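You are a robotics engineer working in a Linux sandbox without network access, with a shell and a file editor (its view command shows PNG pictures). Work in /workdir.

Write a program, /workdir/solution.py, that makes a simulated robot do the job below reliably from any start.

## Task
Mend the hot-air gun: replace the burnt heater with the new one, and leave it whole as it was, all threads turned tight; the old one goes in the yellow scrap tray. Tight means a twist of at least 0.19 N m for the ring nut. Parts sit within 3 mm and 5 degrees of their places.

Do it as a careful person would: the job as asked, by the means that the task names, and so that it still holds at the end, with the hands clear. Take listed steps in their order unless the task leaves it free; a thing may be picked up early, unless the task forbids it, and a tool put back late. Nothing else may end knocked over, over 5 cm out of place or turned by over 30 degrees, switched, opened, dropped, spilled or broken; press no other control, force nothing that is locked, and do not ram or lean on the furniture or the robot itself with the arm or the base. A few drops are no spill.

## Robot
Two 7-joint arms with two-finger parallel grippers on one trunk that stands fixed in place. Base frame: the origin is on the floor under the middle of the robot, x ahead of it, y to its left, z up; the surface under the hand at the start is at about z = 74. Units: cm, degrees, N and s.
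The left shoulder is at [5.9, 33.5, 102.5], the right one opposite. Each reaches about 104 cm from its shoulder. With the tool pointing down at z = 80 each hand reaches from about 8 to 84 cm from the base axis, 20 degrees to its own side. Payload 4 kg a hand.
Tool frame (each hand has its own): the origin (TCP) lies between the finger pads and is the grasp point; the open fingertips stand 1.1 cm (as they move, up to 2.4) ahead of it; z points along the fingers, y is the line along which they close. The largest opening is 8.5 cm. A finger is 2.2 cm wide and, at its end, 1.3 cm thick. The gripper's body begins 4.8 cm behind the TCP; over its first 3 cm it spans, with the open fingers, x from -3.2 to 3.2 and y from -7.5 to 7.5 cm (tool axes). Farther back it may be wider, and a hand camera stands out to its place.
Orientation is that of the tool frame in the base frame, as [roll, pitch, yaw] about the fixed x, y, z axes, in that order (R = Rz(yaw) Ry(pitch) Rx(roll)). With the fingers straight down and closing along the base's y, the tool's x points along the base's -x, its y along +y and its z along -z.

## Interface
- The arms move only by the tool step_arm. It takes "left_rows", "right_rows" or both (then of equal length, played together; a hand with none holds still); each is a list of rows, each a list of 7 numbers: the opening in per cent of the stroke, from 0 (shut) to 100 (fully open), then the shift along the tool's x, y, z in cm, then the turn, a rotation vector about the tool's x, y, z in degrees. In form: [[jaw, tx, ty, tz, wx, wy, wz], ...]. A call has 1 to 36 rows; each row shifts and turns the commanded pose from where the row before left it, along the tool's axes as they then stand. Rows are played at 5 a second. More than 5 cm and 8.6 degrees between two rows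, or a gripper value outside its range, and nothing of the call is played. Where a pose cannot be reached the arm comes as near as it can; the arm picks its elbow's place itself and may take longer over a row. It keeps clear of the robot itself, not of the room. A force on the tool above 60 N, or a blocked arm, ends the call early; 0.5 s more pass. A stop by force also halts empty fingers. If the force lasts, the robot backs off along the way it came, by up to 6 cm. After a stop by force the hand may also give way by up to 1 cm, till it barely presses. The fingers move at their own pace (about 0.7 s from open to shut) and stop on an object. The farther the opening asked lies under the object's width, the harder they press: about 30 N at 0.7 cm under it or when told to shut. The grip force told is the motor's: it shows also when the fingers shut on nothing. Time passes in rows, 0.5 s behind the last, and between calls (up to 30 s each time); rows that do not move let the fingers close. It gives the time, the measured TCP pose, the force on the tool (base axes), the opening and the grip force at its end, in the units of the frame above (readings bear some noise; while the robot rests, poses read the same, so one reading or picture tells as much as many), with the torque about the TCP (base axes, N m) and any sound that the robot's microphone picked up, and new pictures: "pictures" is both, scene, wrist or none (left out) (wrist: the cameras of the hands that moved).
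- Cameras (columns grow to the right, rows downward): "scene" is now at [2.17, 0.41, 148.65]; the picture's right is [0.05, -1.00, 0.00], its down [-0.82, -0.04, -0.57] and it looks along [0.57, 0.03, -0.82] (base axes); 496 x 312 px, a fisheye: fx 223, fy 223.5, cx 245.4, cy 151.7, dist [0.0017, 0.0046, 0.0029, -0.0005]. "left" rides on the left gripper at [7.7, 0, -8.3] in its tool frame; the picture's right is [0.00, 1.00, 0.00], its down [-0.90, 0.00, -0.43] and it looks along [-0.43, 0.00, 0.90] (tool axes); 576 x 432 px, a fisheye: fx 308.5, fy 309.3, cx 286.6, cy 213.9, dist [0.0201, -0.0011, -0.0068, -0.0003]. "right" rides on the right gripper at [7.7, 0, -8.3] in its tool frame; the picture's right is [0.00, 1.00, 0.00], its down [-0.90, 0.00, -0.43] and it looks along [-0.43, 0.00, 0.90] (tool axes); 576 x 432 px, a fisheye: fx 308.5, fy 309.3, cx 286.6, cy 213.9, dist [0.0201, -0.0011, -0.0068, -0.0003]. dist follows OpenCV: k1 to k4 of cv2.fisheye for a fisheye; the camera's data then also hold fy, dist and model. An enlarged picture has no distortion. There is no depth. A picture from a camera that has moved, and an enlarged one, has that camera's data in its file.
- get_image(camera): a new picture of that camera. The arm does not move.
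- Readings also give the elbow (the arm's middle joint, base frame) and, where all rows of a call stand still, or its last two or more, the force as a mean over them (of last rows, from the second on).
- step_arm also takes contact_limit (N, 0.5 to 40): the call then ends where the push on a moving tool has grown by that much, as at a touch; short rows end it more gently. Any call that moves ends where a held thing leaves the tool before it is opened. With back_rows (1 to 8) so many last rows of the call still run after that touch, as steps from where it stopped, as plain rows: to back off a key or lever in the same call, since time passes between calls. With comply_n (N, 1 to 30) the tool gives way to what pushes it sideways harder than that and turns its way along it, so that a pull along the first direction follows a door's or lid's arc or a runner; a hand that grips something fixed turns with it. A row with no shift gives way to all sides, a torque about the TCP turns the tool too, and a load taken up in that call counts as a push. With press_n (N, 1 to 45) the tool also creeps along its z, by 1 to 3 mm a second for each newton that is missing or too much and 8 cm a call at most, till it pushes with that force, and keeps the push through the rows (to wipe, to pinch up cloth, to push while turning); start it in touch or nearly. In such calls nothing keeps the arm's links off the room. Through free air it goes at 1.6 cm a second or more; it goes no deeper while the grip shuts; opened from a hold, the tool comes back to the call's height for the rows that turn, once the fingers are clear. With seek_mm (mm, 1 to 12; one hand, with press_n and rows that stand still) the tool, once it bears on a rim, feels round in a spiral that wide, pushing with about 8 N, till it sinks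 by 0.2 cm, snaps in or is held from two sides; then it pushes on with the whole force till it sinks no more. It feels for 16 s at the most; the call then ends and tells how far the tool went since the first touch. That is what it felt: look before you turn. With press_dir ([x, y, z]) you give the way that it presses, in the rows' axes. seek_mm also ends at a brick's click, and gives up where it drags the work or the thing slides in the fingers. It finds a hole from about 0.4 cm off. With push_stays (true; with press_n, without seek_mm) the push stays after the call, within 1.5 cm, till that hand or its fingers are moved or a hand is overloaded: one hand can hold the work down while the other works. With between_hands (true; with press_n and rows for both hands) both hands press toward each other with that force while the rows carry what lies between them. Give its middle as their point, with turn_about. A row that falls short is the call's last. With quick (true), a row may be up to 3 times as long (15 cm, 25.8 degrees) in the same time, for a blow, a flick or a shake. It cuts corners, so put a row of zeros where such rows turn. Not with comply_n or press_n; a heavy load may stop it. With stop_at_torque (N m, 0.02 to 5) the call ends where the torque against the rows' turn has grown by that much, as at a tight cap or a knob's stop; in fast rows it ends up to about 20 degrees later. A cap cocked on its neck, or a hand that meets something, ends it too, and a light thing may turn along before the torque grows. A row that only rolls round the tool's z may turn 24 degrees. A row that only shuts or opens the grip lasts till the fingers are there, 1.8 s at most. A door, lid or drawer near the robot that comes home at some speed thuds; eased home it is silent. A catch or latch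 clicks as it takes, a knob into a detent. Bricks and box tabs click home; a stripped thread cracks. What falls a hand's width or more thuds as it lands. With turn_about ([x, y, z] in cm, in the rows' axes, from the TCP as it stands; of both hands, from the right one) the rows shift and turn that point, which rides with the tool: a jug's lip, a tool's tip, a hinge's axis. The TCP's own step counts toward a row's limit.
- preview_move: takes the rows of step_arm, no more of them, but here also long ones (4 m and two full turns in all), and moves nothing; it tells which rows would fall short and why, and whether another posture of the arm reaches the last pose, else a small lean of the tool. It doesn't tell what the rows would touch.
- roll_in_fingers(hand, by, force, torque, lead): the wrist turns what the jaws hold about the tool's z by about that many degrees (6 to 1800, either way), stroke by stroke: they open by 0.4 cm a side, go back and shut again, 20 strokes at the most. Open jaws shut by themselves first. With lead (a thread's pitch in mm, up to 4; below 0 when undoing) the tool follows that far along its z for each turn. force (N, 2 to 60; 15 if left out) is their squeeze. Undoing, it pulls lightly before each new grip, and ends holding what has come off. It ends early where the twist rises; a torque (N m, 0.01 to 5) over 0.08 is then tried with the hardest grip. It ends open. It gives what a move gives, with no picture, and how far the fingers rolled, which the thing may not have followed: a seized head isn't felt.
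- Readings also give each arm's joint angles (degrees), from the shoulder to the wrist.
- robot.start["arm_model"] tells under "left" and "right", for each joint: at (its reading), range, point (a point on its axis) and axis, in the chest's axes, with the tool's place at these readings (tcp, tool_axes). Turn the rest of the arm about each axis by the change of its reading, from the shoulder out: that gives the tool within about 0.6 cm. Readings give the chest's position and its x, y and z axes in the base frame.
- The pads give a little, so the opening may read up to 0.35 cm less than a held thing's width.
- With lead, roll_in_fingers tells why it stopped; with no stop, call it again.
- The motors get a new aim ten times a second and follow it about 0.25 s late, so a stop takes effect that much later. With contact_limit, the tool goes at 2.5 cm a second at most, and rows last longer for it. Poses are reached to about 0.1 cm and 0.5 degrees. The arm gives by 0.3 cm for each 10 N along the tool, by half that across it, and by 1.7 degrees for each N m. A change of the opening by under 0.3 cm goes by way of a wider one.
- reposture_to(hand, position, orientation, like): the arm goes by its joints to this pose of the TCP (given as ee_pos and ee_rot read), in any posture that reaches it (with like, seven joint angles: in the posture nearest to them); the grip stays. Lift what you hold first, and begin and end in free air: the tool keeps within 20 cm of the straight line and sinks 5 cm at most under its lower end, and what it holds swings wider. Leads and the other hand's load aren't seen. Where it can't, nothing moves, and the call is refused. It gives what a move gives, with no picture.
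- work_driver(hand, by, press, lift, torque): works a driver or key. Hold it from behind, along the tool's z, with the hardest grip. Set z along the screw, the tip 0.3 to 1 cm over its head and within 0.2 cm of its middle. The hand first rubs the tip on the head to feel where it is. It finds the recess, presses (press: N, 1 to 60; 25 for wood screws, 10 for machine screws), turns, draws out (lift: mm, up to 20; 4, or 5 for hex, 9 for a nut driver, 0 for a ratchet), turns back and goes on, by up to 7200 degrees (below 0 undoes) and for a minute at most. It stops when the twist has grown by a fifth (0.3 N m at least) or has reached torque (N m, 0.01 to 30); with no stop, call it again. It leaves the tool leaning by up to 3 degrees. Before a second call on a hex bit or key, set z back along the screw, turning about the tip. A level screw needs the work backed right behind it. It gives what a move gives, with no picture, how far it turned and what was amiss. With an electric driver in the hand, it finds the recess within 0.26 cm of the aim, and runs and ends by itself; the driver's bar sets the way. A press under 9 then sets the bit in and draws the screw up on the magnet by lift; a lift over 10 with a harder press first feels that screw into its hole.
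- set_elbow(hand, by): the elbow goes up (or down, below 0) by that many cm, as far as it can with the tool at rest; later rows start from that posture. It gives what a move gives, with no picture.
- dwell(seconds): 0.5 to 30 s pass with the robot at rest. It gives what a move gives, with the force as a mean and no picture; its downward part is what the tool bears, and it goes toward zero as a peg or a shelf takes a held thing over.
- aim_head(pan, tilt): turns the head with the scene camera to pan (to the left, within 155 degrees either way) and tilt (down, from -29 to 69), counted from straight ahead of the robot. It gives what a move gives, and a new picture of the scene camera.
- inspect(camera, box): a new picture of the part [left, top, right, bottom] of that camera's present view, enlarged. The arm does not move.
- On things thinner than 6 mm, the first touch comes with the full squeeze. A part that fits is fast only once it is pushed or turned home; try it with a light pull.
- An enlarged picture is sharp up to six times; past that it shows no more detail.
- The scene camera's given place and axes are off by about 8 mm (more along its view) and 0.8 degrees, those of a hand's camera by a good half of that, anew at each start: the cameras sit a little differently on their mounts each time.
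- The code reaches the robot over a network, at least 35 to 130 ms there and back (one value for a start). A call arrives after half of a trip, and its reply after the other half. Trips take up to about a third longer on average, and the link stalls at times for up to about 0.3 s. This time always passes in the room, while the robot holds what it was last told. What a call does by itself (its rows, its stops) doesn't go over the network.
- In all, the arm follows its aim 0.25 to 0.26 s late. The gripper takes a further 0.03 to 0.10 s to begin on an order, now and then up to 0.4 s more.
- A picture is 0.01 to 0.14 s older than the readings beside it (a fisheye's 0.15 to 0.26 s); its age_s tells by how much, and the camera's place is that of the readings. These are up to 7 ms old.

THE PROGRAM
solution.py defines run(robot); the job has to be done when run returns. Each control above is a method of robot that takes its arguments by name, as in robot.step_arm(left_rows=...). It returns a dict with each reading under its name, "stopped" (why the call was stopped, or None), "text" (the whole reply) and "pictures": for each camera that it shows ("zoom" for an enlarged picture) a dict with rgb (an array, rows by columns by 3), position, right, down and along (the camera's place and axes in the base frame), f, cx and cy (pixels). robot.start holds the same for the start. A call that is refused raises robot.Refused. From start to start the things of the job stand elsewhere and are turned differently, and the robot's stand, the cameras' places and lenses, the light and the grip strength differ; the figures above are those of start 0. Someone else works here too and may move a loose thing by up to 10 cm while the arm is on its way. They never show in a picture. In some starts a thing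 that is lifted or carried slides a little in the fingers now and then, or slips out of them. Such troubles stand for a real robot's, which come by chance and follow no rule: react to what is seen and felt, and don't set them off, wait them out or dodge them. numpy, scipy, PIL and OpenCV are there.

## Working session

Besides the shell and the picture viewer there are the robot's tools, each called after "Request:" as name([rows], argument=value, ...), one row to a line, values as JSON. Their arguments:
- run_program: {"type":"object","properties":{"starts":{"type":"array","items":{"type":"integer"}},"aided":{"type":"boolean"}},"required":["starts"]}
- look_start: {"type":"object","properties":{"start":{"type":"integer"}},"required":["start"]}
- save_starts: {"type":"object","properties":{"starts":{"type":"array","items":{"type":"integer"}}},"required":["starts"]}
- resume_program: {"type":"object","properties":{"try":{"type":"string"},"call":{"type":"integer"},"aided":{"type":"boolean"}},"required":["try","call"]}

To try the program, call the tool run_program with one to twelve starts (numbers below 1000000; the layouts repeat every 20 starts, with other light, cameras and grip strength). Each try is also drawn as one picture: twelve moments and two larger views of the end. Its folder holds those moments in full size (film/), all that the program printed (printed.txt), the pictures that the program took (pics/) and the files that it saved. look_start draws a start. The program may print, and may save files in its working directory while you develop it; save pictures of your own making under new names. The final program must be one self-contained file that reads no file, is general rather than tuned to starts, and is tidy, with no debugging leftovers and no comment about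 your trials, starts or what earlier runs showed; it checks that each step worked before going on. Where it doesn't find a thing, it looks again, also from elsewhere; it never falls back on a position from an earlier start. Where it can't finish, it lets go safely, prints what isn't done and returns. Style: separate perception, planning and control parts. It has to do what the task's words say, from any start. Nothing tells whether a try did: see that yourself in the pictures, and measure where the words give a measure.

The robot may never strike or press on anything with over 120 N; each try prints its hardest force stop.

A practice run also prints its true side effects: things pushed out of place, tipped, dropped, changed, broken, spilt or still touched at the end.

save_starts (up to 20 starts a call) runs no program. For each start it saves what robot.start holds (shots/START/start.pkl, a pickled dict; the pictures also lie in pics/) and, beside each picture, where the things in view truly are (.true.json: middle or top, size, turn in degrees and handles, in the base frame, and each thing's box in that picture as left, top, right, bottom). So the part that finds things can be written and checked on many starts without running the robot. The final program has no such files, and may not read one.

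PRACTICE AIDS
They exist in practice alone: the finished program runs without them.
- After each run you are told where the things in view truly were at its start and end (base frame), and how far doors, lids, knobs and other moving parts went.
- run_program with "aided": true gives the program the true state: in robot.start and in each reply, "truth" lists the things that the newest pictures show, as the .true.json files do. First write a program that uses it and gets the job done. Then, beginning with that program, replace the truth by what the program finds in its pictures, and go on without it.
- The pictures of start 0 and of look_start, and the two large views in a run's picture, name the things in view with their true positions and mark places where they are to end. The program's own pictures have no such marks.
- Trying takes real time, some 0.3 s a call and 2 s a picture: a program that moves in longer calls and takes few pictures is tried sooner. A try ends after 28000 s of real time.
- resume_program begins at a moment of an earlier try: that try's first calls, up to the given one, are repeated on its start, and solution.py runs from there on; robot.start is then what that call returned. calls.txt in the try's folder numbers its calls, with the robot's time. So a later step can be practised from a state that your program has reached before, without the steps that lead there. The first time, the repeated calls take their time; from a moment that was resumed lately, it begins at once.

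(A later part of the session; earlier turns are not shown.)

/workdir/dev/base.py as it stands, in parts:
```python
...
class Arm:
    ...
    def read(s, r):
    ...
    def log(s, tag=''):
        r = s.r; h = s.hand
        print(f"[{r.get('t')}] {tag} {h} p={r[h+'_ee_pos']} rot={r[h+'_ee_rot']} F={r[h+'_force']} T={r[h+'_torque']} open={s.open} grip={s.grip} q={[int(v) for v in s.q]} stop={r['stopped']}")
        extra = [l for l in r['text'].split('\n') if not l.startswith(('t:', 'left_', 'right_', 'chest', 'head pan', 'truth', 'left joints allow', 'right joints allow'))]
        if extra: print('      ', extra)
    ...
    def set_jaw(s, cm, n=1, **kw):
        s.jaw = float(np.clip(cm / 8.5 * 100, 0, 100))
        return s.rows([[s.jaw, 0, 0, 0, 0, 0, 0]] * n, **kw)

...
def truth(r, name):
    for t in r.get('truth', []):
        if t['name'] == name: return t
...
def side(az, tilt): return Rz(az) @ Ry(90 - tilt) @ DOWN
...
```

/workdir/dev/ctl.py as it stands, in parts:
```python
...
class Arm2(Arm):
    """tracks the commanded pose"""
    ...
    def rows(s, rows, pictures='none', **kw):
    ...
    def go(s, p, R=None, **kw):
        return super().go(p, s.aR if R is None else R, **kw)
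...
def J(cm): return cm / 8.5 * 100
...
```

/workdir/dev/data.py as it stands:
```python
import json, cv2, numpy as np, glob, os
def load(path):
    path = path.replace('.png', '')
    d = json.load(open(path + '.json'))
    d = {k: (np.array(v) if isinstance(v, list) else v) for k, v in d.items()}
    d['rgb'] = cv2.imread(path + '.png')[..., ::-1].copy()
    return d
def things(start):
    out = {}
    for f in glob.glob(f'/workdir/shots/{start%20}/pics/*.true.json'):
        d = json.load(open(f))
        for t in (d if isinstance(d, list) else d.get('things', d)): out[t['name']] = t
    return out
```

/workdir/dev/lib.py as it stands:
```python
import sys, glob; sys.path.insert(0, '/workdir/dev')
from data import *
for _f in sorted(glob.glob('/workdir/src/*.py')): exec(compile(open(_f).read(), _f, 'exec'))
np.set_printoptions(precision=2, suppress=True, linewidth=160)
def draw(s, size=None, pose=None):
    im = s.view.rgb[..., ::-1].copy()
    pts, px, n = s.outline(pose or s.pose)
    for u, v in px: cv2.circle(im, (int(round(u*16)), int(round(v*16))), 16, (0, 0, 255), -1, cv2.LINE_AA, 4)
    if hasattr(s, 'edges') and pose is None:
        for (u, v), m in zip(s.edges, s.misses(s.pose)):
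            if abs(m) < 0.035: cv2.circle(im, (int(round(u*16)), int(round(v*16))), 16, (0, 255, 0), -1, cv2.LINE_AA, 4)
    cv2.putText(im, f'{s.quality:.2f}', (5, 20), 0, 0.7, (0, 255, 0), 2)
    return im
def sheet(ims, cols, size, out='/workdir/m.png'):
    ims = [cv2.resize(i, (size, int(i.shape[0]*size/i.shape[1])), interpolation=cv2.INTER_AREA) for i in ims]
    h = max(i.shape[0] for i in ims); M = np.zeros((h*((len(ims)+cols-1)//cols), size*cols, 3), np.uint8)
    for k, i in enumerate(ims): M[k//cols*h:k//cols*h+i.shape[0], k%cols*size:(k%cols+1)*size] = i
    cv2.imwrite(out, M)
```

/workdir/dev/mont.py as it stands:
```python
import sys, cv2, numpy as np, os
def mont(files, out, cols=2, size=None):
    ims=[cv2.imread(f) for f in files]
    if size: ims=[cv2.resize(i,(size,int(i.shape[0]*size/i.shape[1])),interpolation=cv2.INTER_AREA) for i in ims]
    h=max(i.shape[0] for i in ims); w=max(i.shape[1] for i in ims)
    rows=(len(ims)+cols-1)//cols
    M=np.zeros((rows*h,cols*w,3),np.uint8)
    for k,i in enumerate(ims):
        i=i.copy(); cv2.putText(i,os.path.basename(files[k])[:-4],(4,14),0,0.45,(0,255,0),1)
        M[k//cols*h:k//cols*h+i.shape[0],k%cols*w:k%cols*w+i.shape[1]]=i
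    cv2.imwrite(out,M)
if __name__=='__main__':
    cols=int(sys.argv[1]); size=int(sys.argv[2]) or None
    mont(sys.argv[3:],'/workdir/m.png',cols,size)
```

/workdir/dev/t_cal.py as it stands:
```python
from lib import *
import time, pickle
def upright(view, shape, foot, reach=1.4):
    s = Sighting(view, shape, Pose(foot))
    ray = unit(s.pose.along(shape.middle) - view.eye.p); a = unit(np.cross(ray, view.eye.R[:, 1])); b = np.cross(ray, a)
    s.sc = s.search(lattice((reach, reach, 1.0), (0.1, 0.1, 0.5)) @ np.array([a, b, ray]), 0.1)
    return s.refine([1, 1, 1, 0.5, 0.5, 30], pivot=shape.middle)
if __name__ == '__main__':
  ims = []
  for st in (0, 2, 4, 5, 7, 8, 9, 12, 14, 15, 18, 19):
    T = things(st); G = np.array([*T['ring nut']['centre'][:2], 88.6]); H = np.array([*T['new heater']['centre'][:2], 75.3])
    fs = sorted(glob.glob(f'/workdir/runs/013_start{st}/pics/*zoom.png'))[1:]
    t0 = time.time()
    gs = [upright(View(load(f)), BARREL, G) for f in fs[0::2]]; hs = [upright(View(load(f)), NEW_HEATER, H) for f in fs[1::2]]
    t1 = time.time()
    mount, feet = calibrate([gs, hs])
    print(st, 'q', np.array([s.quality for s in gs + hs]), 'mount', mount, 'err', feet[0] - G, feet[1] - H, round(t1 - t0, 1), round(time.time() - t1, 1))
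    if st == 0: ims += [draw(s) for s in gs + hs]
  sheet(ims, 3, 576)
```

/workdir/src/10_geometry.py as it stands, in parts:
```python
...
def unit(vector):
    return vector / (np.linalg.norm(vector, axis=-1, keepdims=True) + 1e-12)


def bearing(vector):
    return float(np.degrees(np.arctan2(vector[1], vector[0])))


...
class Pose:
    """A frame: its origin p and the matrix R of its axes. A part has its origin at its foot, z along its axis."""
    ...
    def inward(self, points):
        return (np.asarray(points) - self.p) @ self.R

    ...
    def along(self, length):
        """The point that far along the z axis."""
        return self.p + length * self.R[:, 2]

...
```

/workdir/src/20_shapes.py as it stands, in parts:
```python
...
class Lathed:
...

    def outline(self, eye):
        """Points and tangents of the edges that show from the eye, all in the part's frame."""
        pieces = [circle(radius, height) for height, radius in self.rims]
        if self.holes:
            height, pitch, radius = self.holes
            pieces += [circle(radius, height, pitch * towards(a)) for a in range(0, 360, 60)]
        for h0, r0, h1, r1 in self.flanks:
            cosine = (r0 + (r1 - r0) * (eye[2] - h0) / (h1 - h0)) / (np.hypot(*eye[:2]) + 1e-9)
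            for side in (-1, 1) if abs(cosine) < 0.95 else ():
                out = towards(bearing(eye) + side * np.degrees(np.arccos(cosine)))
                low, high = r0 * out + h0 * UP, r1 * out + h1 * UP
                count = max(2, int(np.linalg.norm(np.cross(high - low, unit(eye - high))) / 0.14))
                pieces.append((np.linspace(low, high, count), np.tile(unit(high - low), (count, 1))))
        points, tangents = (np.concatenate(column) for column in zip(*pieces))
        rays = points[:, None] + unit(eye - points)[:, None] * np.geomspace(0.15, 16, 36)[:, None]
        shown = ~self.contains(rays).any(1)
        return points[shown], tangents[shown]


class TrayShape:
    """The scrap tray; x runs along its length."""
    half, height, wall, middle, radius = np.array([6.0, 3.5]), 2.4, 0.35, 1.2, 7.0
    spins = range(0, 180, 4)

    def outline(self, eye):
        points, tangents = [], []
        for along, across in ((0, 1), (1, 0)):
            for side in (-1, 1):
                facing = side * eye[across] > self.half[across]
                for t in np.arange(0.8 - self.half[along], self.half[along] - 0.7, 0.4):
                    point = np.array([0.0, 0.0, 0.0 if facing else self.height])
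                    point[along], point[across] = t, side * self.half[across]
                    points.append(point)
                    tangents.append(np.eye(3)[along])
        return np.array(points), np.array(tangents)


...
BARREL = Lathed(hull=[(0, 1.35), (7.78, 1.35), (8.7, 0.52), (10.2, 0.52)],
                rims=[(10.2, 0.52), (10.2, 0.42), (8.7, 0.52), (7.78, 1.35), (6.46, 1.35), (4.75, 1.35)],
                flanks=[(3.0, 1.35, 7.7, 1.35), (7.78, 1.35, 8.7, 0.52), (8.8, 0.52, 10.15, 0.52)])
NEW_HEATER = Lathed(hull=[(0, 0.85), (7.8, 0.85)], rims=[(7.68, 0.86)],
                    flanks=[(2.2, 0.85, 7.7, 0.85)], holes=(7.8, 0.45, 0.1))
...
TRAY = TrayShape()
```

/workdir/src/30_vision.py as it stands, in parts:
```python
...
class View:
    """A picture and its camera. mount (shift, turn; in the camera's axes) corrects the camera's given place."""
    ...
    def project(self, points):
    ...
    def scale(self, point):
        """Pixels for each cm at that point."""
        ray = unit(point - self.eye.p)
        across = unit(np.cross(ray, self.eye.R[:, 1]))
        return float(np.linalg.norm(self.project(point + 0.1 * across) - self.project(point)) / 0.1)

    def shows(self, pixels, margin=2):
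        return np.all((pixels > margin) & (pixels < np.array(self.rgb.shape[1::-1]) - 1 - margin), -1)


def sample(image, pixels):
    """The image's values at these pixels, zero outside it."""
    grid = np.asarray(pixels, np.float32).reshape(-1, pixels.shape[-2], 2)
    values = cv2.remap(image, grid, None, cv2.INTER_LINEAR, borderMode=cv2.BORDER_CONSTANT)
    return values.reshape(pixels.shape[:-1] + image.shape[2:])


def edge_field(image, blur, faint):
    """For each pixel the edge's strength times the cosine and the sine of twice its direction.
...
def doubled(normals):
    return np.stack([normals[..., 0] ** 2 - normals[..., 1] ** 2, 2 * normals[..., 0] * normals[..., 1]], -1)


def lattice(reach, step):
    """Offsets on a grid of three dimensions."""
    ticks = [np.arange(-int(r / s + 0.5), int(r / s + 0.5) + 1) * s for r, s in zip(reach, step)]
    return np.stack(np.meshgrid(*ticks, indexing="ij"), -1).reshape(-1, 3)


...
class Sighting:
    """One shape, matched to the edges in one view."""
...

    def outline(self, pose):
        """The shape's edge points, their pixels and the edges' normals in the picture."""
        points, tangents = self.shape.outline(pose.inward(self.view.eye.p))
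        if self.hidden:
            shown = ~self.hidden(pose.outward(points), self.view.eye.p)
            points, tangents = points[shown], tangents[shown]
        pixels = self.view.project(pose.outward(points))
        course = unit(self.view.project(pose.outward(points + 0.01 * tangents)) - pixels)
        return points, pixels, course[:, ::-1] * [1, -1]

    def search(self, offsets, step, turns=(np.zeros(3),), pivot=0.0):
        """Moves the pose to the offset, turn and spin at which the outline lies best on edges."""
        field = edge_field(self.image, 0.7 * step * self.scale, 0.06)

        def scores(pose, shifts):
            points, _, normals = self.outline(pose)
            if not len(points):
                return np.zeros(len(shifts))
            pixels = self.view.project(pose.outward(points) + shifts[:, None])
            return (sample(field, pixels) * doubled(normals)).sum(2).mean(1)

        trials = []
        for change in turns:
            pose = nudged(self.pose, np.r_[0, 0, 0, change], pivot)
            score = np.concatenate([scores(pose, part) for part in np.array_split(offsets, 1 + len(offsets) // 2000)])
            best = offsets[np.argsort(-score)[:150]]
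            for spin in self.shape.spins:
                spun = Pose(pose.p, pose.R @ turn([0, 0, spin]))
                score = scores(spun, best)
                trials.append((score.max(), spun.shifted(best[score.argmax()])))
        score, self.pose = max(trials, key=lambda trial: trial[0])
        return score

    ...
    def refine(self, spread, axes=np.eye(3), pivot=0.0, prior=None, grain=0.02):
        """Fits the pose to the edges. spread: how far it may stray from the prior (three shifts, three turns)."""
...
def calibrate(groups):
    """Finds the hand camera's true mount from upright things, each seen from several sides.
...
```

```bash
cd /workdir; cat >> src/30_vision.py <<'E'


def sweep(view, shape, centre, reach, count=4, tile=4.0, step=0.16):
    """The likeliest places of an upright shape whose foot is level with centre and within reach of it."""
    probe = Sighting(view, shape, Pose(centre))
    offsets = lattice((tile / 2, tile / 2, 0), (step, step, 1))
    fields, found = {}, []
    for middle in centre + lattice((reach, reach, 0), (tile, tile, 1)):
        top = middle + shape.height * UP
        if not view.shows(view.project(top), -10) or view.eye.inward(top)[2] < 3:
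            continue
        level = int(round(2 * np.log2(max(0.6 * step * view.scale(top), 0.5))))
        if level not in fields:
            fields[level] = edge_field(probe.image, 2 ** (level / 2), 0.06)
        points, _, normals = probe.outline(Pose(middle), marks=False)
        pixels = view.project(points + middle + offsets[:, None])
        score = (sample(fields[level], pixels) * doubled(normals)).sum((1, 2)) / (len(points) + 15)
        found.append((score.max(), middle + offsets[score.argmax()]))
    places = []
    for score, place in sorted(found, key=lambda pair: -pair[0]):
        if len(places) < count and all(np.linalg.norm(place - other) > 1.5 for _, other in places):
            places.append((score, place))
    return places
E
python3 - <<'E'
s=open('/workdir/src/30_vision.py').read()
s=s.replace('''    def outline(self, pose):
        """The shape's edge points, their pixels and the edges' normals in the picture."""
        points, tangents = self.shape.outline(pose.inward(self.view.eye.p))''','''    def outline(self, pose, marks=True):
        """The shape's edge points, their pixels and the edges' normals in the picture."""
        points, tangents = self.shape.outline(pose.inward(self.view.eye.p), marks)''')
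s=s.replace('''        def scores(pose, shifts):
            points, _, normals = self.outline(pose)''','''        def scores(pose, shifts, marks=True):
            points, _, normals = self.outline(pose, marks)''')
s=s.replace('''            score = np.concatenate([scores(pose, part) for part in np.array_split(offsets, 1 + len(offsets) // 2000)])
''','''            batches = np.array_split(offsets, 1 + len(offsets) // 2000)
            score = np.concatenate([scores(pose, batch, marks=False) for batch in batches])
''')
open('/workdir/src/30_vision.py','w').write(s)
s=open('/workdir/src/20_shapes.py').read()
s=s.replace('''    def outline(self, eye):
        """Points and tangents of the edges that show from the eye, all in the part's frame."""''','''    def outline(self, eye, marks=True):
        """Points and tangents of the edges that show from the eye, in the part's frame; marks: with the holes."""''')
s=s.replace('''        if self.holes:
            height, pitch''','''        if self.holes and marks:
            height, pitch''')
s=s.replace('''    def outline(self, eye):
        points, tangents = [], []''','''    def outline(self, eye, marks=True):
        points, tangents = [], []''')
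open('/workdir/src/20_shapes.py','w').write(s)
E
cd dev; cat > t_sweep.py <<'E'
from lib import *
import time
for st in (0, 2, 4, 5, 7, 8, 9, 12, 14, 15, 18, 19):
    T = things(st); G = np.array([*T['ring nut']['centre'][:2], 88.6]); H = np.array([*T['new heater']['centre'][:2], 75.3])
    d = f'/workdir/runs/013_start{st}/pics/'
    t0 = time.time()
    out = []
    for v, shape, c, reach, tru in ((View(load(d + '003_zoom')), BARREL, [56, 0, 88.6], 32, G), (View(load(d + '003_zoom')), NEW_HEATER, [*G[:2], 75.3], 28, H), (View(load(d + '004_left')), NEW_HEATER, [*G[:2], 75.3], 28, H)):
        c = sweep(v, shape, np.array(c), reach, 3)
        out.append(' '.join(f'{s:.2f}({np.linalg.norm(p - tru):.1f})' for s, p in c))
    print(st, ' | '.join(out), round(time.time() - t0, 1))
E
python3 t_sweep.py
```

```text
0 0.68(1.8) 0.34(20.3) 0.33(4.2) | 0.61(2.0) 0.56(29.5) 0.51(28.4) | 0.67(0.8) 0.64(40.0) 0.63(45.4) 9.9
2 0.69(1.1) 0.37(8.9) 0.36(22.2) | 0.57(0.9) 0.54(26.5) 0.53(26.3) | 0.67(43.1) 0.67(30.5) 0.65(1.0) 10.6
4 0.62(1.4) 0.35(7.2) 0.32(10.0) | 0.58(18.9) 0.49(18.0) 0.47(26.5) | 0.67(43.4) 0.65(41.9) 0.64(28.8) 10.4
5 0.67(1.2) 0.36(4.3) 0.35(21.8) | 0.63(39.5) 0.61(21.4) 0.59(1.2) | 0.63(43.2) 0.62(41.6) 0.61(22.6) 11.8
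7 0.68(0.6) 0.37(5.4) 0.35(20.6) | 0.59(0.5) 0.52(10.3) 0.52(16.7) | 0.66(42.0) 0.65(43.7) 0.63(0.2) 12.0
8 0.52(1.8) 0.40(6.9) 0.40(9.2) | 0.68(36.4) 0.65(1.4) 0.62(36.6) | 0.66(45.1) 0.65(42.4) 0.65(40.6) 11.1
9 0.69(1.0) 0.36(4.9) 0.35(21.0) | 0.64(34.6) 0.59(1.0) 0.53(37.1) | 0.65(40.9) 0.65(43.0) 0.64(0.3) 11.7
12 0.70(1.2) 0.40(19.2) 0.35(5.1) | 0.58(1.5) 0.53(35.4) 0.52(29.9) | 0.67(0.6) 0.66(39.5) 0.61(27.0) 11.8
14 0.66(2.0) 0.41(6.2) 0.35(21.8) | 0.57(2.1) 0.54(37.6) 0.51(28.7) | 0.65(41.7) 0.65(45.4) 0.63(38.4) 13.3
15 0.71(0.8) 0.39(20.4) 0.34(5.3) | 0.60(33.6) 0.58(0.4) 0.55(35.2) | 0.67(26.1) 0.67(43.3) 0.67(27.1) 13.9
18 0.63(2.6) 0.40(22.9) 0.37(7.3) | 0.65(37.1) 0.64(36.5) 0.64(2.8) | 0.68(0.4) 0.64(47.0) 0.63(42.0) 12.6
19 0.64(0.5) 0.37(6.0) 0.32(4.8) | 0.59(0.5) 0.53(33.4) 0.48(36.1) | 0.67(41.0) 0.66(0.5) 0.66(42.7) 12.7
```

```bash
cd /workdir; python3 - <<'E'
s=open('/workdir/src/30_vision.py').read()
s=s.replace('''def lattice(reach, step):''','''def balanced(normals):
    """Doubled normals, weighted so that every direction counts alike and a mere straight line scores low."""
    twice = doubled(normals)
    weights = 1 / (3 + np.exp(8 * (twice @ twice.T - 1)).sum(1))
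    return twice * (weights / (weights.sum() + 0.3))[:, None]


def lattice(reach, step):''')
s=s.replace("return (sample(field, pixels) * doubled(normals)).sum(2).mean(1)","return (sample(field, pixels) * balanced(normals)).sum((1, 2))")
s=s.replace("(sample(fields[level], pixels) * doubled(normals)).sum((1, 2)) / (len(points) + 15)","(sample(fields[level], pixels) * balanced(normals)).sum((1, 2))")
open('/workdir/src/30_vision.py','w').write(s)
E
cd dev; python3 t_sweep.py
```

```text
0 0.68(1.8) 0.41(6.7) 0.36(20.3) | 0.80(2.0) 0.72(33.1) 0.57(31.5) | 0.85(0.8) 0.69(22.1) 0.62(32.5) 11.2
2 0.70(1.1) 0.40(5.1) 0.39(8.9) | 0.79(0.9) 0.64(31.2) 0.63(39.4) | 0.83(1.0) 0.68(22.7) 0.61(31.8) 11.4
4 0.64(1.4) 0.34(7.2) 0.34(5.9) | 0.60(1.6) 0.59(36.1) 0.53(22.5) | 0.82(0.3) 0.73(23.3) 0.59(25.8) 11.0
5 0.70(1.2) 0.38(4.3) 0.38(12.2) | 0.79(1.2) 0.57(33.5) 0.56(26.2) | 0.82(0.5) 0.63(23.7) 0.57(16.9) 11.4
7 0.70(0.6) 0.37(9.4) 0.37(20.6) | 0.76(0.4) 0.64(36.9) 0.57(28.5) | 0.82(0.2) 0.71(22.7) 0.60(37.2) 11.5
8 0.53(1.8) 0.42(9.2) 0.37(3.9) | 0.81(1.4) 0.71(26.1) 0.68(32.8) | 0.82(0.4) 0.70(24.5) 0.61(36.4) 11.9
9 0.71(1.0) 0.41(9.4) 0.37(21.0) | 0.78(1.0) 0.63(35.9) 0.58(25.2) | 0.83(0.3) 0.69(22.3) 0.59(25.8) 10.3
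12 0.75(1.2) 0.44(19.2) 0.40(7.4) | 0.80(1.5) 0.63(33.0) 0.59(26.3) | 0.84(0.6) 0.72(21.9) 0.69(35.0) 10.6
14 0.69(2.0) 0.43(6.4) 0.42(4.7) | 0.77(2.1) 0.72(33.2) 0.59(28.6) | 0.82(0.5) 0.70(22.7) 0.62(32.1) 12.6
15 0.74(0.8) 0.42(20.4) 0.42(11.1) | 0.80(0.4) 0.56(24.0) 0.55(33.7) | 0.84(0.8) 0.69(22.7) 0.64(36.7) 12.6
18 0.66(2.6) 0.43(7.1) 0.42(22.9) | 0.79(2.9) 0.70(37.6) 0.64(31.3) | 0.85(0.4) 0.65(23.2) 0.61(24.0) 12.7
19 0.64(0.5) 0.36(6.0) 0.36(6.0) | 0.78(0.5) 0.63(36.2) 0.56(32.2) | 0.84(0.5) 0.70(22.7) 0.58(27.4) 13.2
```

```bash
cd /workdir; cat > dev/e11.py <<'E'
def srows(L, deg, jaw, step=8.5):
    n = int(np.ceil(abs(deg) / step)); up = L.aR.T @ Z
    return [[jaw, 0, 0, 0, *(up * deg / n)]] * n
def run(robot):
    L = Arm2(robot, 'left')
    G = np.array(truth(robot.start, 'ring nut')['centre']) * [1, 1, 0]
    L.go(G + [-3, 20, 108], side(90, 70))
    R = side(55, 20)
    L.go(G + 88.9 * Z - 9 * R[:, 2], R, jaw=J(5.6)); L.go(G + 88.9 * Z, R, step=2)
    L.set_jaw(3.5); out = []
    for k in range(12):
        L.rows(srows(L, 4, J(3.5))); out.append((4 * k + 4, L.T[2]))
    print('loosen', out); out = []
    def nut():
        r = robot.get_image(camera='left'); return truth(r, 'ring nut')['yaw'], truth(r, 'hot-air gun handle')['yaw'], truth(r, 'ring nut')['centre'][2]
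    print(nut())
    L.set_jaw(5.6); L.rows(srows(L, 0.1, J(5.6))); L.set_jaw(3.5)
    for k in range(16):
        L.rows(srows(L, -3, J(3.5))); out.append((3 * k + 3, L.T[2]))
    print('tighten', out, nut())
    for j in range(2):
        L.set_jaw(5.6); L.rows(srows(L, 48, J(5.6))); L.set_jaw(3.0); out = []
        for k in range(16):
            L.rows(srows(L, -3, J(3.0))); out.append((3 * k + 3, L.T[2]))
            if 'crack' in L.r['text'] or 'sound' in L.r['text']: L.log('sound')
        print('more', out, nut())
    L.set_jaw(5.6); L.go(L.ap - 8 * L.aR[:, 2])
E
cat dev/base.py dev/ctl.py dev/e11.py > solution.py
```

```text
(no output)
```

Request:
run_program(starts=[0], aided=true)

```text
start 0: the program ran to its end; ended at 75 s after 79 calls; force stops 0; side effects: none; picture: runs/014_start0/film.png
truly, at the start (base frame, cm): new heater middle [45.3, 9.5, 79.2], turned -90.0 degrees; steel barrel middle [53.3, -2.5, 92.4], turned -90.0 degrees; air nozzle middle [53.3, -2.5, 97.0], turned -90.0 degrees; ring nut middle [53.3, -2.5, 89.0], turned -90.0 degrees; scrap yellow top [40.4, -0.2, 75.3], turned -38.0 degrees; hot-air gun handle middle [53.3, -2.5, 82.0], turned -90.0 degrees; yellow scrap tray middle [40.4, -0.2, 76.1], turned -38.0 degrees
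truly, at the end (base frame, cm): new heater middle [45.3, 9.5, 79.2], turned -90.0 degrees; steel barrel middle [53.3, -2.5, 92.4], turned -92.0 degrees; air nozzle middle [53.3, -2.5, 97.0], turned -92.0 degrees; ring nut middle [53.3, -2.5, 89.0], turned -92.0 degrees; scrap yellow top [40.4, -0.2, 75.3], turned -38.0 degrees; hot-air gun handle middle [53.3, -2.5, 82.0], turned -92.0 degrees; hot-air gun board middle [52.3, -2.5, 76.5], turned -90.0 degrees; yellow scrap tray middle [40.4, -0.2, 76.1], turned -38.0 degrees; hot-air gun leaflet middle [82.0, 16.3, 87.3], turned -83.0 degrees
loosen [(4, np.float64(-0.35)), (8, np.float64(-0.29)), (12, np.float64(-0.28)), (16, np.float64(-0.22)), (20, np.float64(-0.07)), (24, np.float64(-0.05)), (28, np.float64(-0.06)), (32, np.float64(-0.02)), (36, np.float64(0.0)), (40, np.float64(-0.02)), (44, np.float64(0.01)), (48, np.float64(0.0))]
(-42.0, -89.0, 89.0)
tighten [(3, np.float64(0.02)), (6, np.float64(0.04)), (9, np.float64(0.01)), (12, np.float64(0.04)), (15, np.float64(0.01)), (18, np.float64(-0.02)), (21, np.float64(0.05)), (24, np.float64(0.04)), (27, np.float64(0.12)), (30, np.float64(0.11)), (33, np.float64(0.17)), (36, np.float64(0.23)), (39, np.float64(0.25)), (42, np.float64(0.3)), (45, np.float64(0.32)), (48, np.float64(0.33))] (-88.0, -92.0, 89.0)
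more [(3, np.float64(0.26)), (6, np.float64(0.95)), (9, np.float64(0.86)), (12, np.float64(0.82)), (15, np.float64(0.76)), (18, np.float64(0.66)), (21, np.float64(0.61)), (24, np.float64(0.54)), (27, np.float64(0.42)), (30, np.float64(0.51)), (33, np.float64(0.8)), (36, np.float64(1.03)), (39, np.float64(0.85)), (42, np.float64(0.84)), (45, np.float64(0.75)), (48, np.float64(0.59))] (-92.0, -92.0, 89.0)
more [(3, np.float64(0.85)), (6, np.float64(0.98)), (9, np.float64(0.89)), (12, np.float64(0.82)), (15, np.float64(0.72)), (18, np.float64(0.71)), (21, np.float64(0.63)), (24, np.float64(0.52)), (27, np.float64(0.45)), (30, np.float64(0.66)), (33, np.float64(0.86)), (36, np.float64(0.94)), (39, np.float64(0.91)), (42, np.float64(0.8)), (45, np.float64(0.78)), (48, np.float64(0.58))] (-92.0, -92.0, 89.0)
```

```bash
cd /workdir/dev; cat > t_cal2.py <<'E'
from lib import *
from t_cal import upright
R = {}
for st in (0, 2, 4, 5, 7, 8, 9, 12, 14, 15, 18, 19):
    T = things(st); G = np.array([*T['ring nut']['centre'][:2], 88.6]); H = np.array([*T['new heater']['centre'][:2], 75.3])
    fs = sorted(glob.glob(f'/workdir/runs/013_start{st}/pics/*zoom.png'))[1:]
    gs = [upright(View(load(f)), BARREL, G) for f in fs[0::2]]; hs = [upright(View(load(f)), NEW_HEATER, H) for f in fs[1::2]]
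    m0, f0 = calibrate([gs, hs])
    for name, g in (('gun5', [gs]), ('gun ACDE', [[gs[i] for i in (0, 2, 3, 4)]]), ('both ACDE', [[gs[i] for i in (0, 2, 3, 4)], [hs[i] for i in (0, 2, 3)]]), ('both ABDE', [[gs[i] for i in (0, 1, 3, 4)], [hs[i] for i in (0, 1, 3)]])):
        m, f = calibrate(g); R.setdefault(name, []).append(np.r_[m - m0, f[0] - G])
for k, v in R.items(): print(k, np.sqrt(np.mean(np.square(v), 0)), np.abs(v).max(0))
for st in range(20):
    T = things(st); G = np.array(T['ring nut']['centre'][:2]); t = T['yellow scrap tray']; lf = T.get('hot-air gun leaflet')
    print(st, G, 'tray', np.array(t['centre'][:2]) - G, t['yaw'], 'leaflet', lf and (np.array(lf['centre'][:2]) - G, lf['yaw']))
E
python3 t_cal2.py
```

```text
gun5 [0.05 0.03 0.01 0.09 0.15 0.15 0.06 0.05 0.07] [0.1  0.05 0.03 0.15 0.32 0.31 0.1  0.08 0.09]
gun ACDE [0.06 0.06 0.06 0.19 0.16 0.2  0.07 0.05 0.08] [0.11 0.12 0.11 0.36 0.29 0.4  0.11 0.08 0.12]
both ACDE [0.02 0.01 0.03 0.02 0.05 0.12 0.06 0.05 0.08] [0.03 0.02 0.05 0.04 0.08 0.23 0.1  0.08 0.1 ]
both ABDE [0.04 0.04 0.03 0.07 0.08 0.09 0.08 0.05 0.07] [0.1  0.08 0.06 0.14 0.18 0.19 0.17 0.09 0.09]
0 [53.3 -2.5] tray [-12.9   2.3] -38.0 leaflet NoneTraceback (most recent call last):
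  File "/workdir/dev/t_cal2.py", line 13, in <module>
    T = things(st); G = np.array(T['ring nut']['centre'][:2]); t = T['yellow scrap tray']; lf = T.get('hot-air gun leaflet')
                                                                   ~^^^^^^^^^^^^^^^^^^^^^
KeyError: 'yellow scrap tray'
```

```bash
cd /workdir/dev; cat > /tmp/l.py <<'E'
import sys; sys.path.insert(0,'/workdir/dev')
from lib import *
for st in range(20):
    T = things(st); G = np.array(T['ring nut']['centre'][:2]); t = [v for k, v in T.items() if 'tray' in k]; 
    print(st, G, [(v['name'], np.array(v['centre'][:2]) - G, v['yaw'], v['size']) for v in t], [k for k in T if 'tray' not in k and k not in things(0)])
E
python3 /tmp/l.py
```

```text
0 [53.3 -2.5] [('yellow scrap tray', array([-12.9,   2.3]), -38.0, [12.0, 7.0, 2.4])] []
1 [48.3 -2.5] [] ['hot-air gun board']
2 [53.3 -7.5] [('yellow scrap tray', array([-11. ,   1.6]), -176.0, [12.0, 7.0, 2.4])] ['hot-air gun board']
3 [53.3  2.5] [('yellow scrap tray', array([ -8.6, -12.8]), -90.0, [12.0, 7.0, 2.4])] []
4 [63.3 -2.5] [] []
5 [53.3 -7.5] [] []
6 [58.3  2.5] [('yellow scrap tray', array([-14.7,   4.4]), 22.0, [12.0, 7.0, 2.4])] ['hot-air gun board']
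7 [48.3  2.5] [] []
8 [53.3 -7.5] [('yellow scrap tray', array([-10.8,   2.1]), 80.0, [12.0, 7.0, 2.4])] ['hot-air gun board']
9 [53.3 -2.5] [] []
10 [53.3  2.5] [('yellow scrap tray', array([ -8.6, -12.8]), -90.0, [12.0, 7.0, 2.4])] ['hot-air gun board']
11 [53.3  2.5] [('yellow scrap tray', array([ -8.6, -12.8]), -90.0, [12.0, 7.0, 2.4])] ['hot-air gun board']
12 [48.3  2.5] [] []
13 [58.3  2.5] [('yellow scrap tray', array([-11.1,  -0.8]), -51.0, [12.0, 7.0, 2.4])] []
14 [53.3 -7.5] [('yellow scrap tray', array([ 9.4, -0.8]), 100.0, [12.0, 7.0, 2.4])] ['hot-air gun board']
15 [48.3  2.5] [('yellow scrap tray', array([ -8.6, -12.8]), -90.0, [12.0, 7.0, 2.4])] []
16 [53.3 -7.5] [('yellow scrap tray', array([-11.1,  -1.3]), 113.0, [12.0, 7.0, 2.4])] ['hot-air gun board']
17 [58.3  2.5] [('yellow scrap tray', array([-12.5,   4.3]), -14.0, [12.0, 7.0, 2.4])] []
18 [48.3 -2.5] [] ['hot-air gun board']
19 [58.3  2.5] [] []
```

```bash
cd /workdir/dev; cat > /tmp/l.py <<'E'
import sys; sys.path.insert(0,'/workdir/dev')
from lib import *
for st in range(20):
    T = things(st); G = np.array(T['ring nut']['centre'][:2]); t = T['scrap yellow']
    print(st, G, np.array(t['top'][:2]) - G, t['yaw'])
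E
python3 /tmp/l.py; cd ..; python3 dev/mont.py 4 480 runs/013_start{2,4,5,7,8,9,12,14,15,18,19,0}/pics/004_left.png
```

```text
0 [53.3 -2.5] [-12.9   2.3] -38.0
1 [48.3 -2.5] [ -8.6 -12.8] -90.0
2 [53.3 -7.5] [-11.    1.6] -176.0
3 [53.3  2.5] [ -8.6 -12.8] -90.0
4 [63.3 -2.5] [ -8.6 -12.8] -90.0
5 [53.3 -7.5] [8.9 0.8] 81.0
6 [58.3  2.5] [-14.7   4.4] 22.0
7 [48.3  2.5] [8.6 0.4] 104.0
8 [53.3 -7.5] [-10.8   2.1] 80.0
9 [53.3 -2.5] [9.5 3. ] -84.0
10 [53.3  2.5] [ -8.6 -12.8] -90.0
11 [53.3  2.5] [ -8.6 -12.8] -90.0
12 [48.3  2.5] [ 8.1 -2.6] -83.0
13 [58.3  2.5] [-11.1  -0.8] -51.0
14 [53.3 -7.5] [ 9.4 -0.8] 100.0
15 [48.3  2.5] [ -8.6 -12.8] -90.0
16 [53.3 -7.5] [-11.1  -1.3] 113.0
17 [58.3  2.5] [-12.5   4.3] -14.0
18 [48.3 -2.5] [ 1.4 11.6] -178.0
19 [58.3  2.5] [3.6 9.9] -8.0
```

View /workdir/m.png

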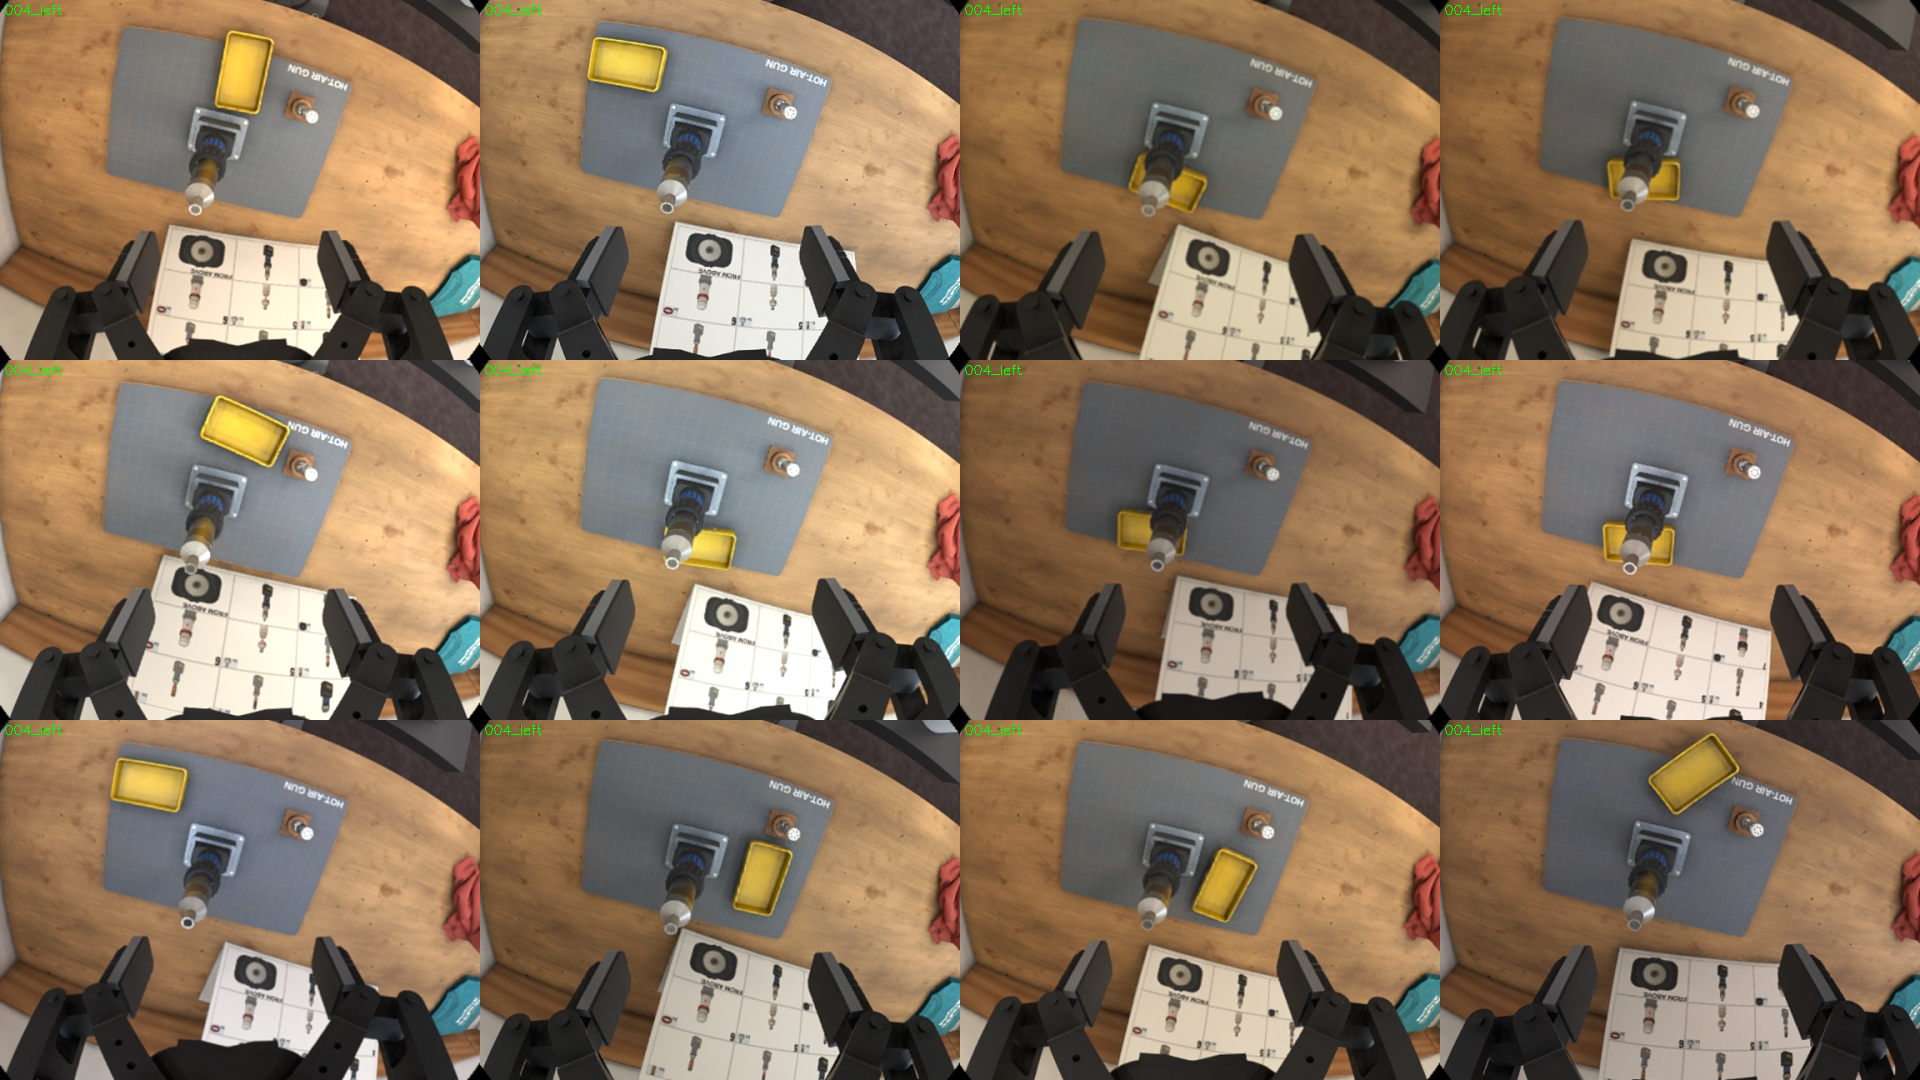

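```bash
cd /workdir; cat > src/35_scene.py <<'E'


# ======================================================================================
# Perception: the things on the bench
# ======================================================================================
def sight_upright(view, shape, foot, reach, depth=0.5, step=0.1, hidden=None, lean=0.7):
    """Fits an upright shape whose foot is within reach of that place (along the line of sight: within depth)."""
    sighting = Sighting(view, shape, Pose(foot), hidden=hidden)
    ray = unit(sighting.pose.along(shape.middle) - view.eye.p)
    across = unit(np.cross(ray, view.eye.R[:, 1]))
    basis = np.array([across, np.cross(ray, across), ray])
    sighting.search(lattice((reach, reach, depth), (step, step, 0.6)) @ basis, step)
    return sighting.refine([1, 1, 1, lean, lean, 30], pivot=shape.middle)


class GroundMap:
    """A view redrawn as seen from straight above, true for one height."""
    cell = 0.25

    def __init__(self, view, centre, reach=34.0):
        ticks = np.arange(-reach, reach, self.cell)
        self.corner = np.asarray(centre[:2]) - reach
        self.points = centre + np.stack([*np.meshgrid(ticks, ticks), np.zeros((len(ticks),) * 2)], -1)
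        pixels = view.project(self.points)
        self.seen = view.shows(pixels)
        self.colour = sample(np.log(cv2.GaussianBlur(view.rgb.astype(np.float32), (0, 0), 1) + 12), pixels)
        self.distance = np.linalg.norm(self.points - centre, axis=2)

    def cleaned(self, mask, close, clear):
        """The mask with gaps up to close cm filled and specks up to clear cm taken out."""
        mask = (mask & self.seen).astype(np.uint8)
        for operation, size in ((cv2.MORPH_CLOSE, close), (cv2.MORPH_OPEN, clear)):
            kernel = cv2.getStructuringElement(cv2.MORPH_ELLIPSE, (2 * int(size / self.cell / 2) + 1,) * 2)
            mask = cv2.morphologyEx(mask, operation, kernel)
        return mask

    def patches(self, mask, least):
        """The corner points of the hull of each patch of at least that many cm2, the largest first."""
        contours = cv2.findContours(mask, cv2.RETR_EXTERNAL, cv2.CHAIN_APPROX_SIMPLE)[0]
        contours = sorted((c for c in contours if cv2.contourArea(c) * self.cell ** 2 > least), key=cv2.contourArea)
        return [(cv2.convexHull(c)[:, 0] * self.cell + self.corner).astype(np.float32) for c in contours[::-1]]


def find_mat_and_paper(view, centre):
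    """The outline of the mat round the gun's foot, and those of the large sheets of paper that stand near it."""
    ground = GroundMap(view, centre)
    usual = np.median(ground.colour[ground.seen & (ground.distance > 6) & (ground.distance < 13)], 0)
    difference = ground.colour - usual
    light = difference.mean(2)
    tint = np.linalg.norm(difference - light[..., None], axis=2)
    mats = ground.patches(ground.cleaned((tint < 0.1) & (np.abs(light) < 0.3), 0.5, 1.5), 200)
    mats = [mat for mat in mats if cv2.pointPolygonTest(mat, tuple(map(float, centre[:2])), False) > 0]
    papers = ground.patches(ground.cleaned((tint < 0.25) & (light > 0.35), 1.0, 3.0), 40)
    return (cv2.boxPoints(cv2.minAreaRect(mats[0])) if mats else None), papers


def yellowness(rgb):
    """How yellow each pixel is, from 0 (wood, mat, metal) to 1 (the tray)."""
    red, green, blue = np.moveaxis(np.log(cv2.GaussianBlur(rgb.astype(np.float32), (0, 0), 0.7) + 12), -1, 0)
    return np.clip((green - blue - np.maximum(red - green, 0.15) - 0.3) / 0.35, 0, 1)


def find_tray(view, centre, hidden=None):
    """The tray's sighting, or None. centre lies on the mat."""
    yellow = yellowness(view.rgb)
    ground = GroundMap(view, centre + (TRAY.height - 0.5) * UP)
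    mask = ground.cleaned(sample(yellow, view.project(ground.points)) > 0.5, 1.5, 1.0)
    best = None
    for patch in ground.patches(mask, 10)[:3]:
        guess = Pose([*cv2.minAreaRect(patch)[0], centre[2]])
        sighting = Sighting(view, TRAY, guess, image=np.dstack([yellow, yellow]), hidden=hidden)
        sighting.search(lattice((4.5, 4.5, 0), (0.3, 0.3, 1)), 0.45, turns=[UP * a for a in range(0, 180, 5)])
        sighting.refine([1, 1, 0.3, 1, 1, 30], grain=0.1)
        if best is None or sighting.quality > best.quality:
            best = sighting
    return best if best and best.quality > 0.45 else None
E
sed -i 's/    spins = range(0, 180, 4)/    spins = (0,)/' src/20_shapes.py
cd dev; cat > t_tray.py <<'E'
from lib import *
import time
from t_cal import upright
ims = []
for st in (0, 2, 4, 5, 7, 8, 9, 12, 14, 15, 18, 19):
    T = things(st); G = np.array([*T['ring nut']['centre'][:2], 74.9]); t = T['scrap yellow']
    d = f'/workdir/runs/013_start{st}/pics/'
    fs = sorted(glob.glob(d + '*zoom.png'))[1:]
    mount, _ = calibrate([[upright(View(load(f)), BARREL, G + 13.7 * UP) for f in fs[0::2]]])
    out = []
    for f in sorted(glob.glob(d + '*left.png'))[1:]:
        v = View(load(f), mount); t0 = time.time()
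        s = find_tray(v, G); mat, papers = find_mat_and_paper(v, G)
        out.append(f"{s and (np.round(s.quality,2), s.pose.p - [*t['top'][:2], 74.9], round((bearing(s.pose.R[:,0]) - t['yaw'] + 90) % 180 - 90, 1))} mat {mat is not None and np.r_[mat.min(0), mat.max(0)] - np.r_[G[:2], G[:2]]} {time.time()-t0:.1f}".replace('np.float64', '').replace('array', ''))
        if '004' in f:
            im = draw(s) if s else v.rgb[..., ::-1].copy()
            im[yellowness(v.rgb) > 0.5, 0] = 200
            for poly in [mat] + papers:
                if poly is None: continue
                P = np.concatenate([np.linspace(a, b, 10) for a, b in zip(poly, np.roll(poly, -1, 0))])
                cv2.polylines(im, [v.project(np.c_[P, 0 * P[:, 0] + 74.9]).astype(np.int32)], True, (0, 255, 0), 1)
            ims.append(im)
    print(st, ' | '.join(out))
sheet(ims, 4, 440)
E
python3 t_tray.py
```

```text
0 ((1.0), ([-0.27, -0.12, -0.28]), -0.2) mat [-14.75 -19.75  12.25  19.5 ] 1.0 | ((0.99), ([-0.33, -0.07, -0.66]), -0.6) mat [-14.5  -19.75  12.75  19.5 ] 1.0
2 ((0.99), ([-0.25, -0.17,  0.01]), -0.8) mat False 1.0 | ((0.84), ([-0.1 , -0.01, -0.2 ]), -0.6) mat [-14.5  -19.5   12.75  19.5 ] 1.1
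4 ((1.0), ([-0.03, -0.29, -0.48]), -0.1) mat [-14.75 -19.5   12.5   19.5 ] 1.0 | ((0.5), ([-0.26, -0.25, -0.18]), 0.3) mat [-14.5  -19.5   12.75  19.5 ] 1.1
5 ((0.59), ([ 0.26, -0.1 , -0.11]), 0.0) mat [-14.5 -19.5  12.5  19.5] 1.0 | ((1.0), ([0.11, 0.1 , 0.03]), -0.0) mat [-14.72 -19.51  12.81  19.96] 1.1
7 ((0.52), ([ 0.27, -0.1 , -0.18]), 1.5) mat [-14.5 -19.5  12.5  19.5] 2.0 | ((0.98), ([0.18, 0.08, 0.19]), 0.2) mat [-14.5  -19.5   12.75  19.75] 1.1
8 ((0.98), ([ 0.07,  0.05, -0.23]), -0.3) mat [-14.5  -19.5   12.75  19.75] 1.1 | ((0.63), ([-0.08,  0.05, -0.26]), -0.4) mat [-14.65 -19.77  12.89  19.86] 1.2
9 None mat [-14.5  -19.75  12.5   19.5 ] 1.1 | ((1.0), ([ 0.26, -0.01, -0.26]), -0.1) mat [-14.5  -19.5   12.75  19.75] 1.1
12 None mat [-14.5  -19.75  12.5   19.5 ] 1.1 | ((0.99), ([ 0.17,  0.15, -0.25]), 0.8) mat [-14.5  -19.25  12.75  19.75] 1.1
14 ((0.5), ([-0.04, -0.08, -0.34]), -0.3) mat [-14.75 -19.5   12.5   19.5 ] 2.3 | ((0.98), ([ 0.09, -0.13, -0.47]), -0.1) mat [-14.5 -19.5  12.5  19.5] 1.2
15 ((1.0), ([ 0.25, -0.36, -0.62]), 0.1) mat [-14.25 -19.5   12.75  19.5 ] 1.1 | ((0.49), ([-0.16,  0.23, -0.01]), -0.0) mat [-14.25 -19.25  12.75  19.75] 1.1
18 ((1.0), ([ 0.25,  0.19, -0.72]), -0.2) mat [-14.5  -19.75  12.5   19.5 ] 1.1 | ((1.0), ([ 0.16,  0.18, -0.49]), -0.5) mat [-14.25 -19.5   12.75  19.75] 1.1
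19 ((0.74), ([ 0.14,  0.05, -0.6 ]), -0.1) mat False 1.1 | ((0.99), ([ 0.16,  0.15, -0.23]), -0.7) mat [-14.5  -19.5   12.75  20.  ] 1.0
```

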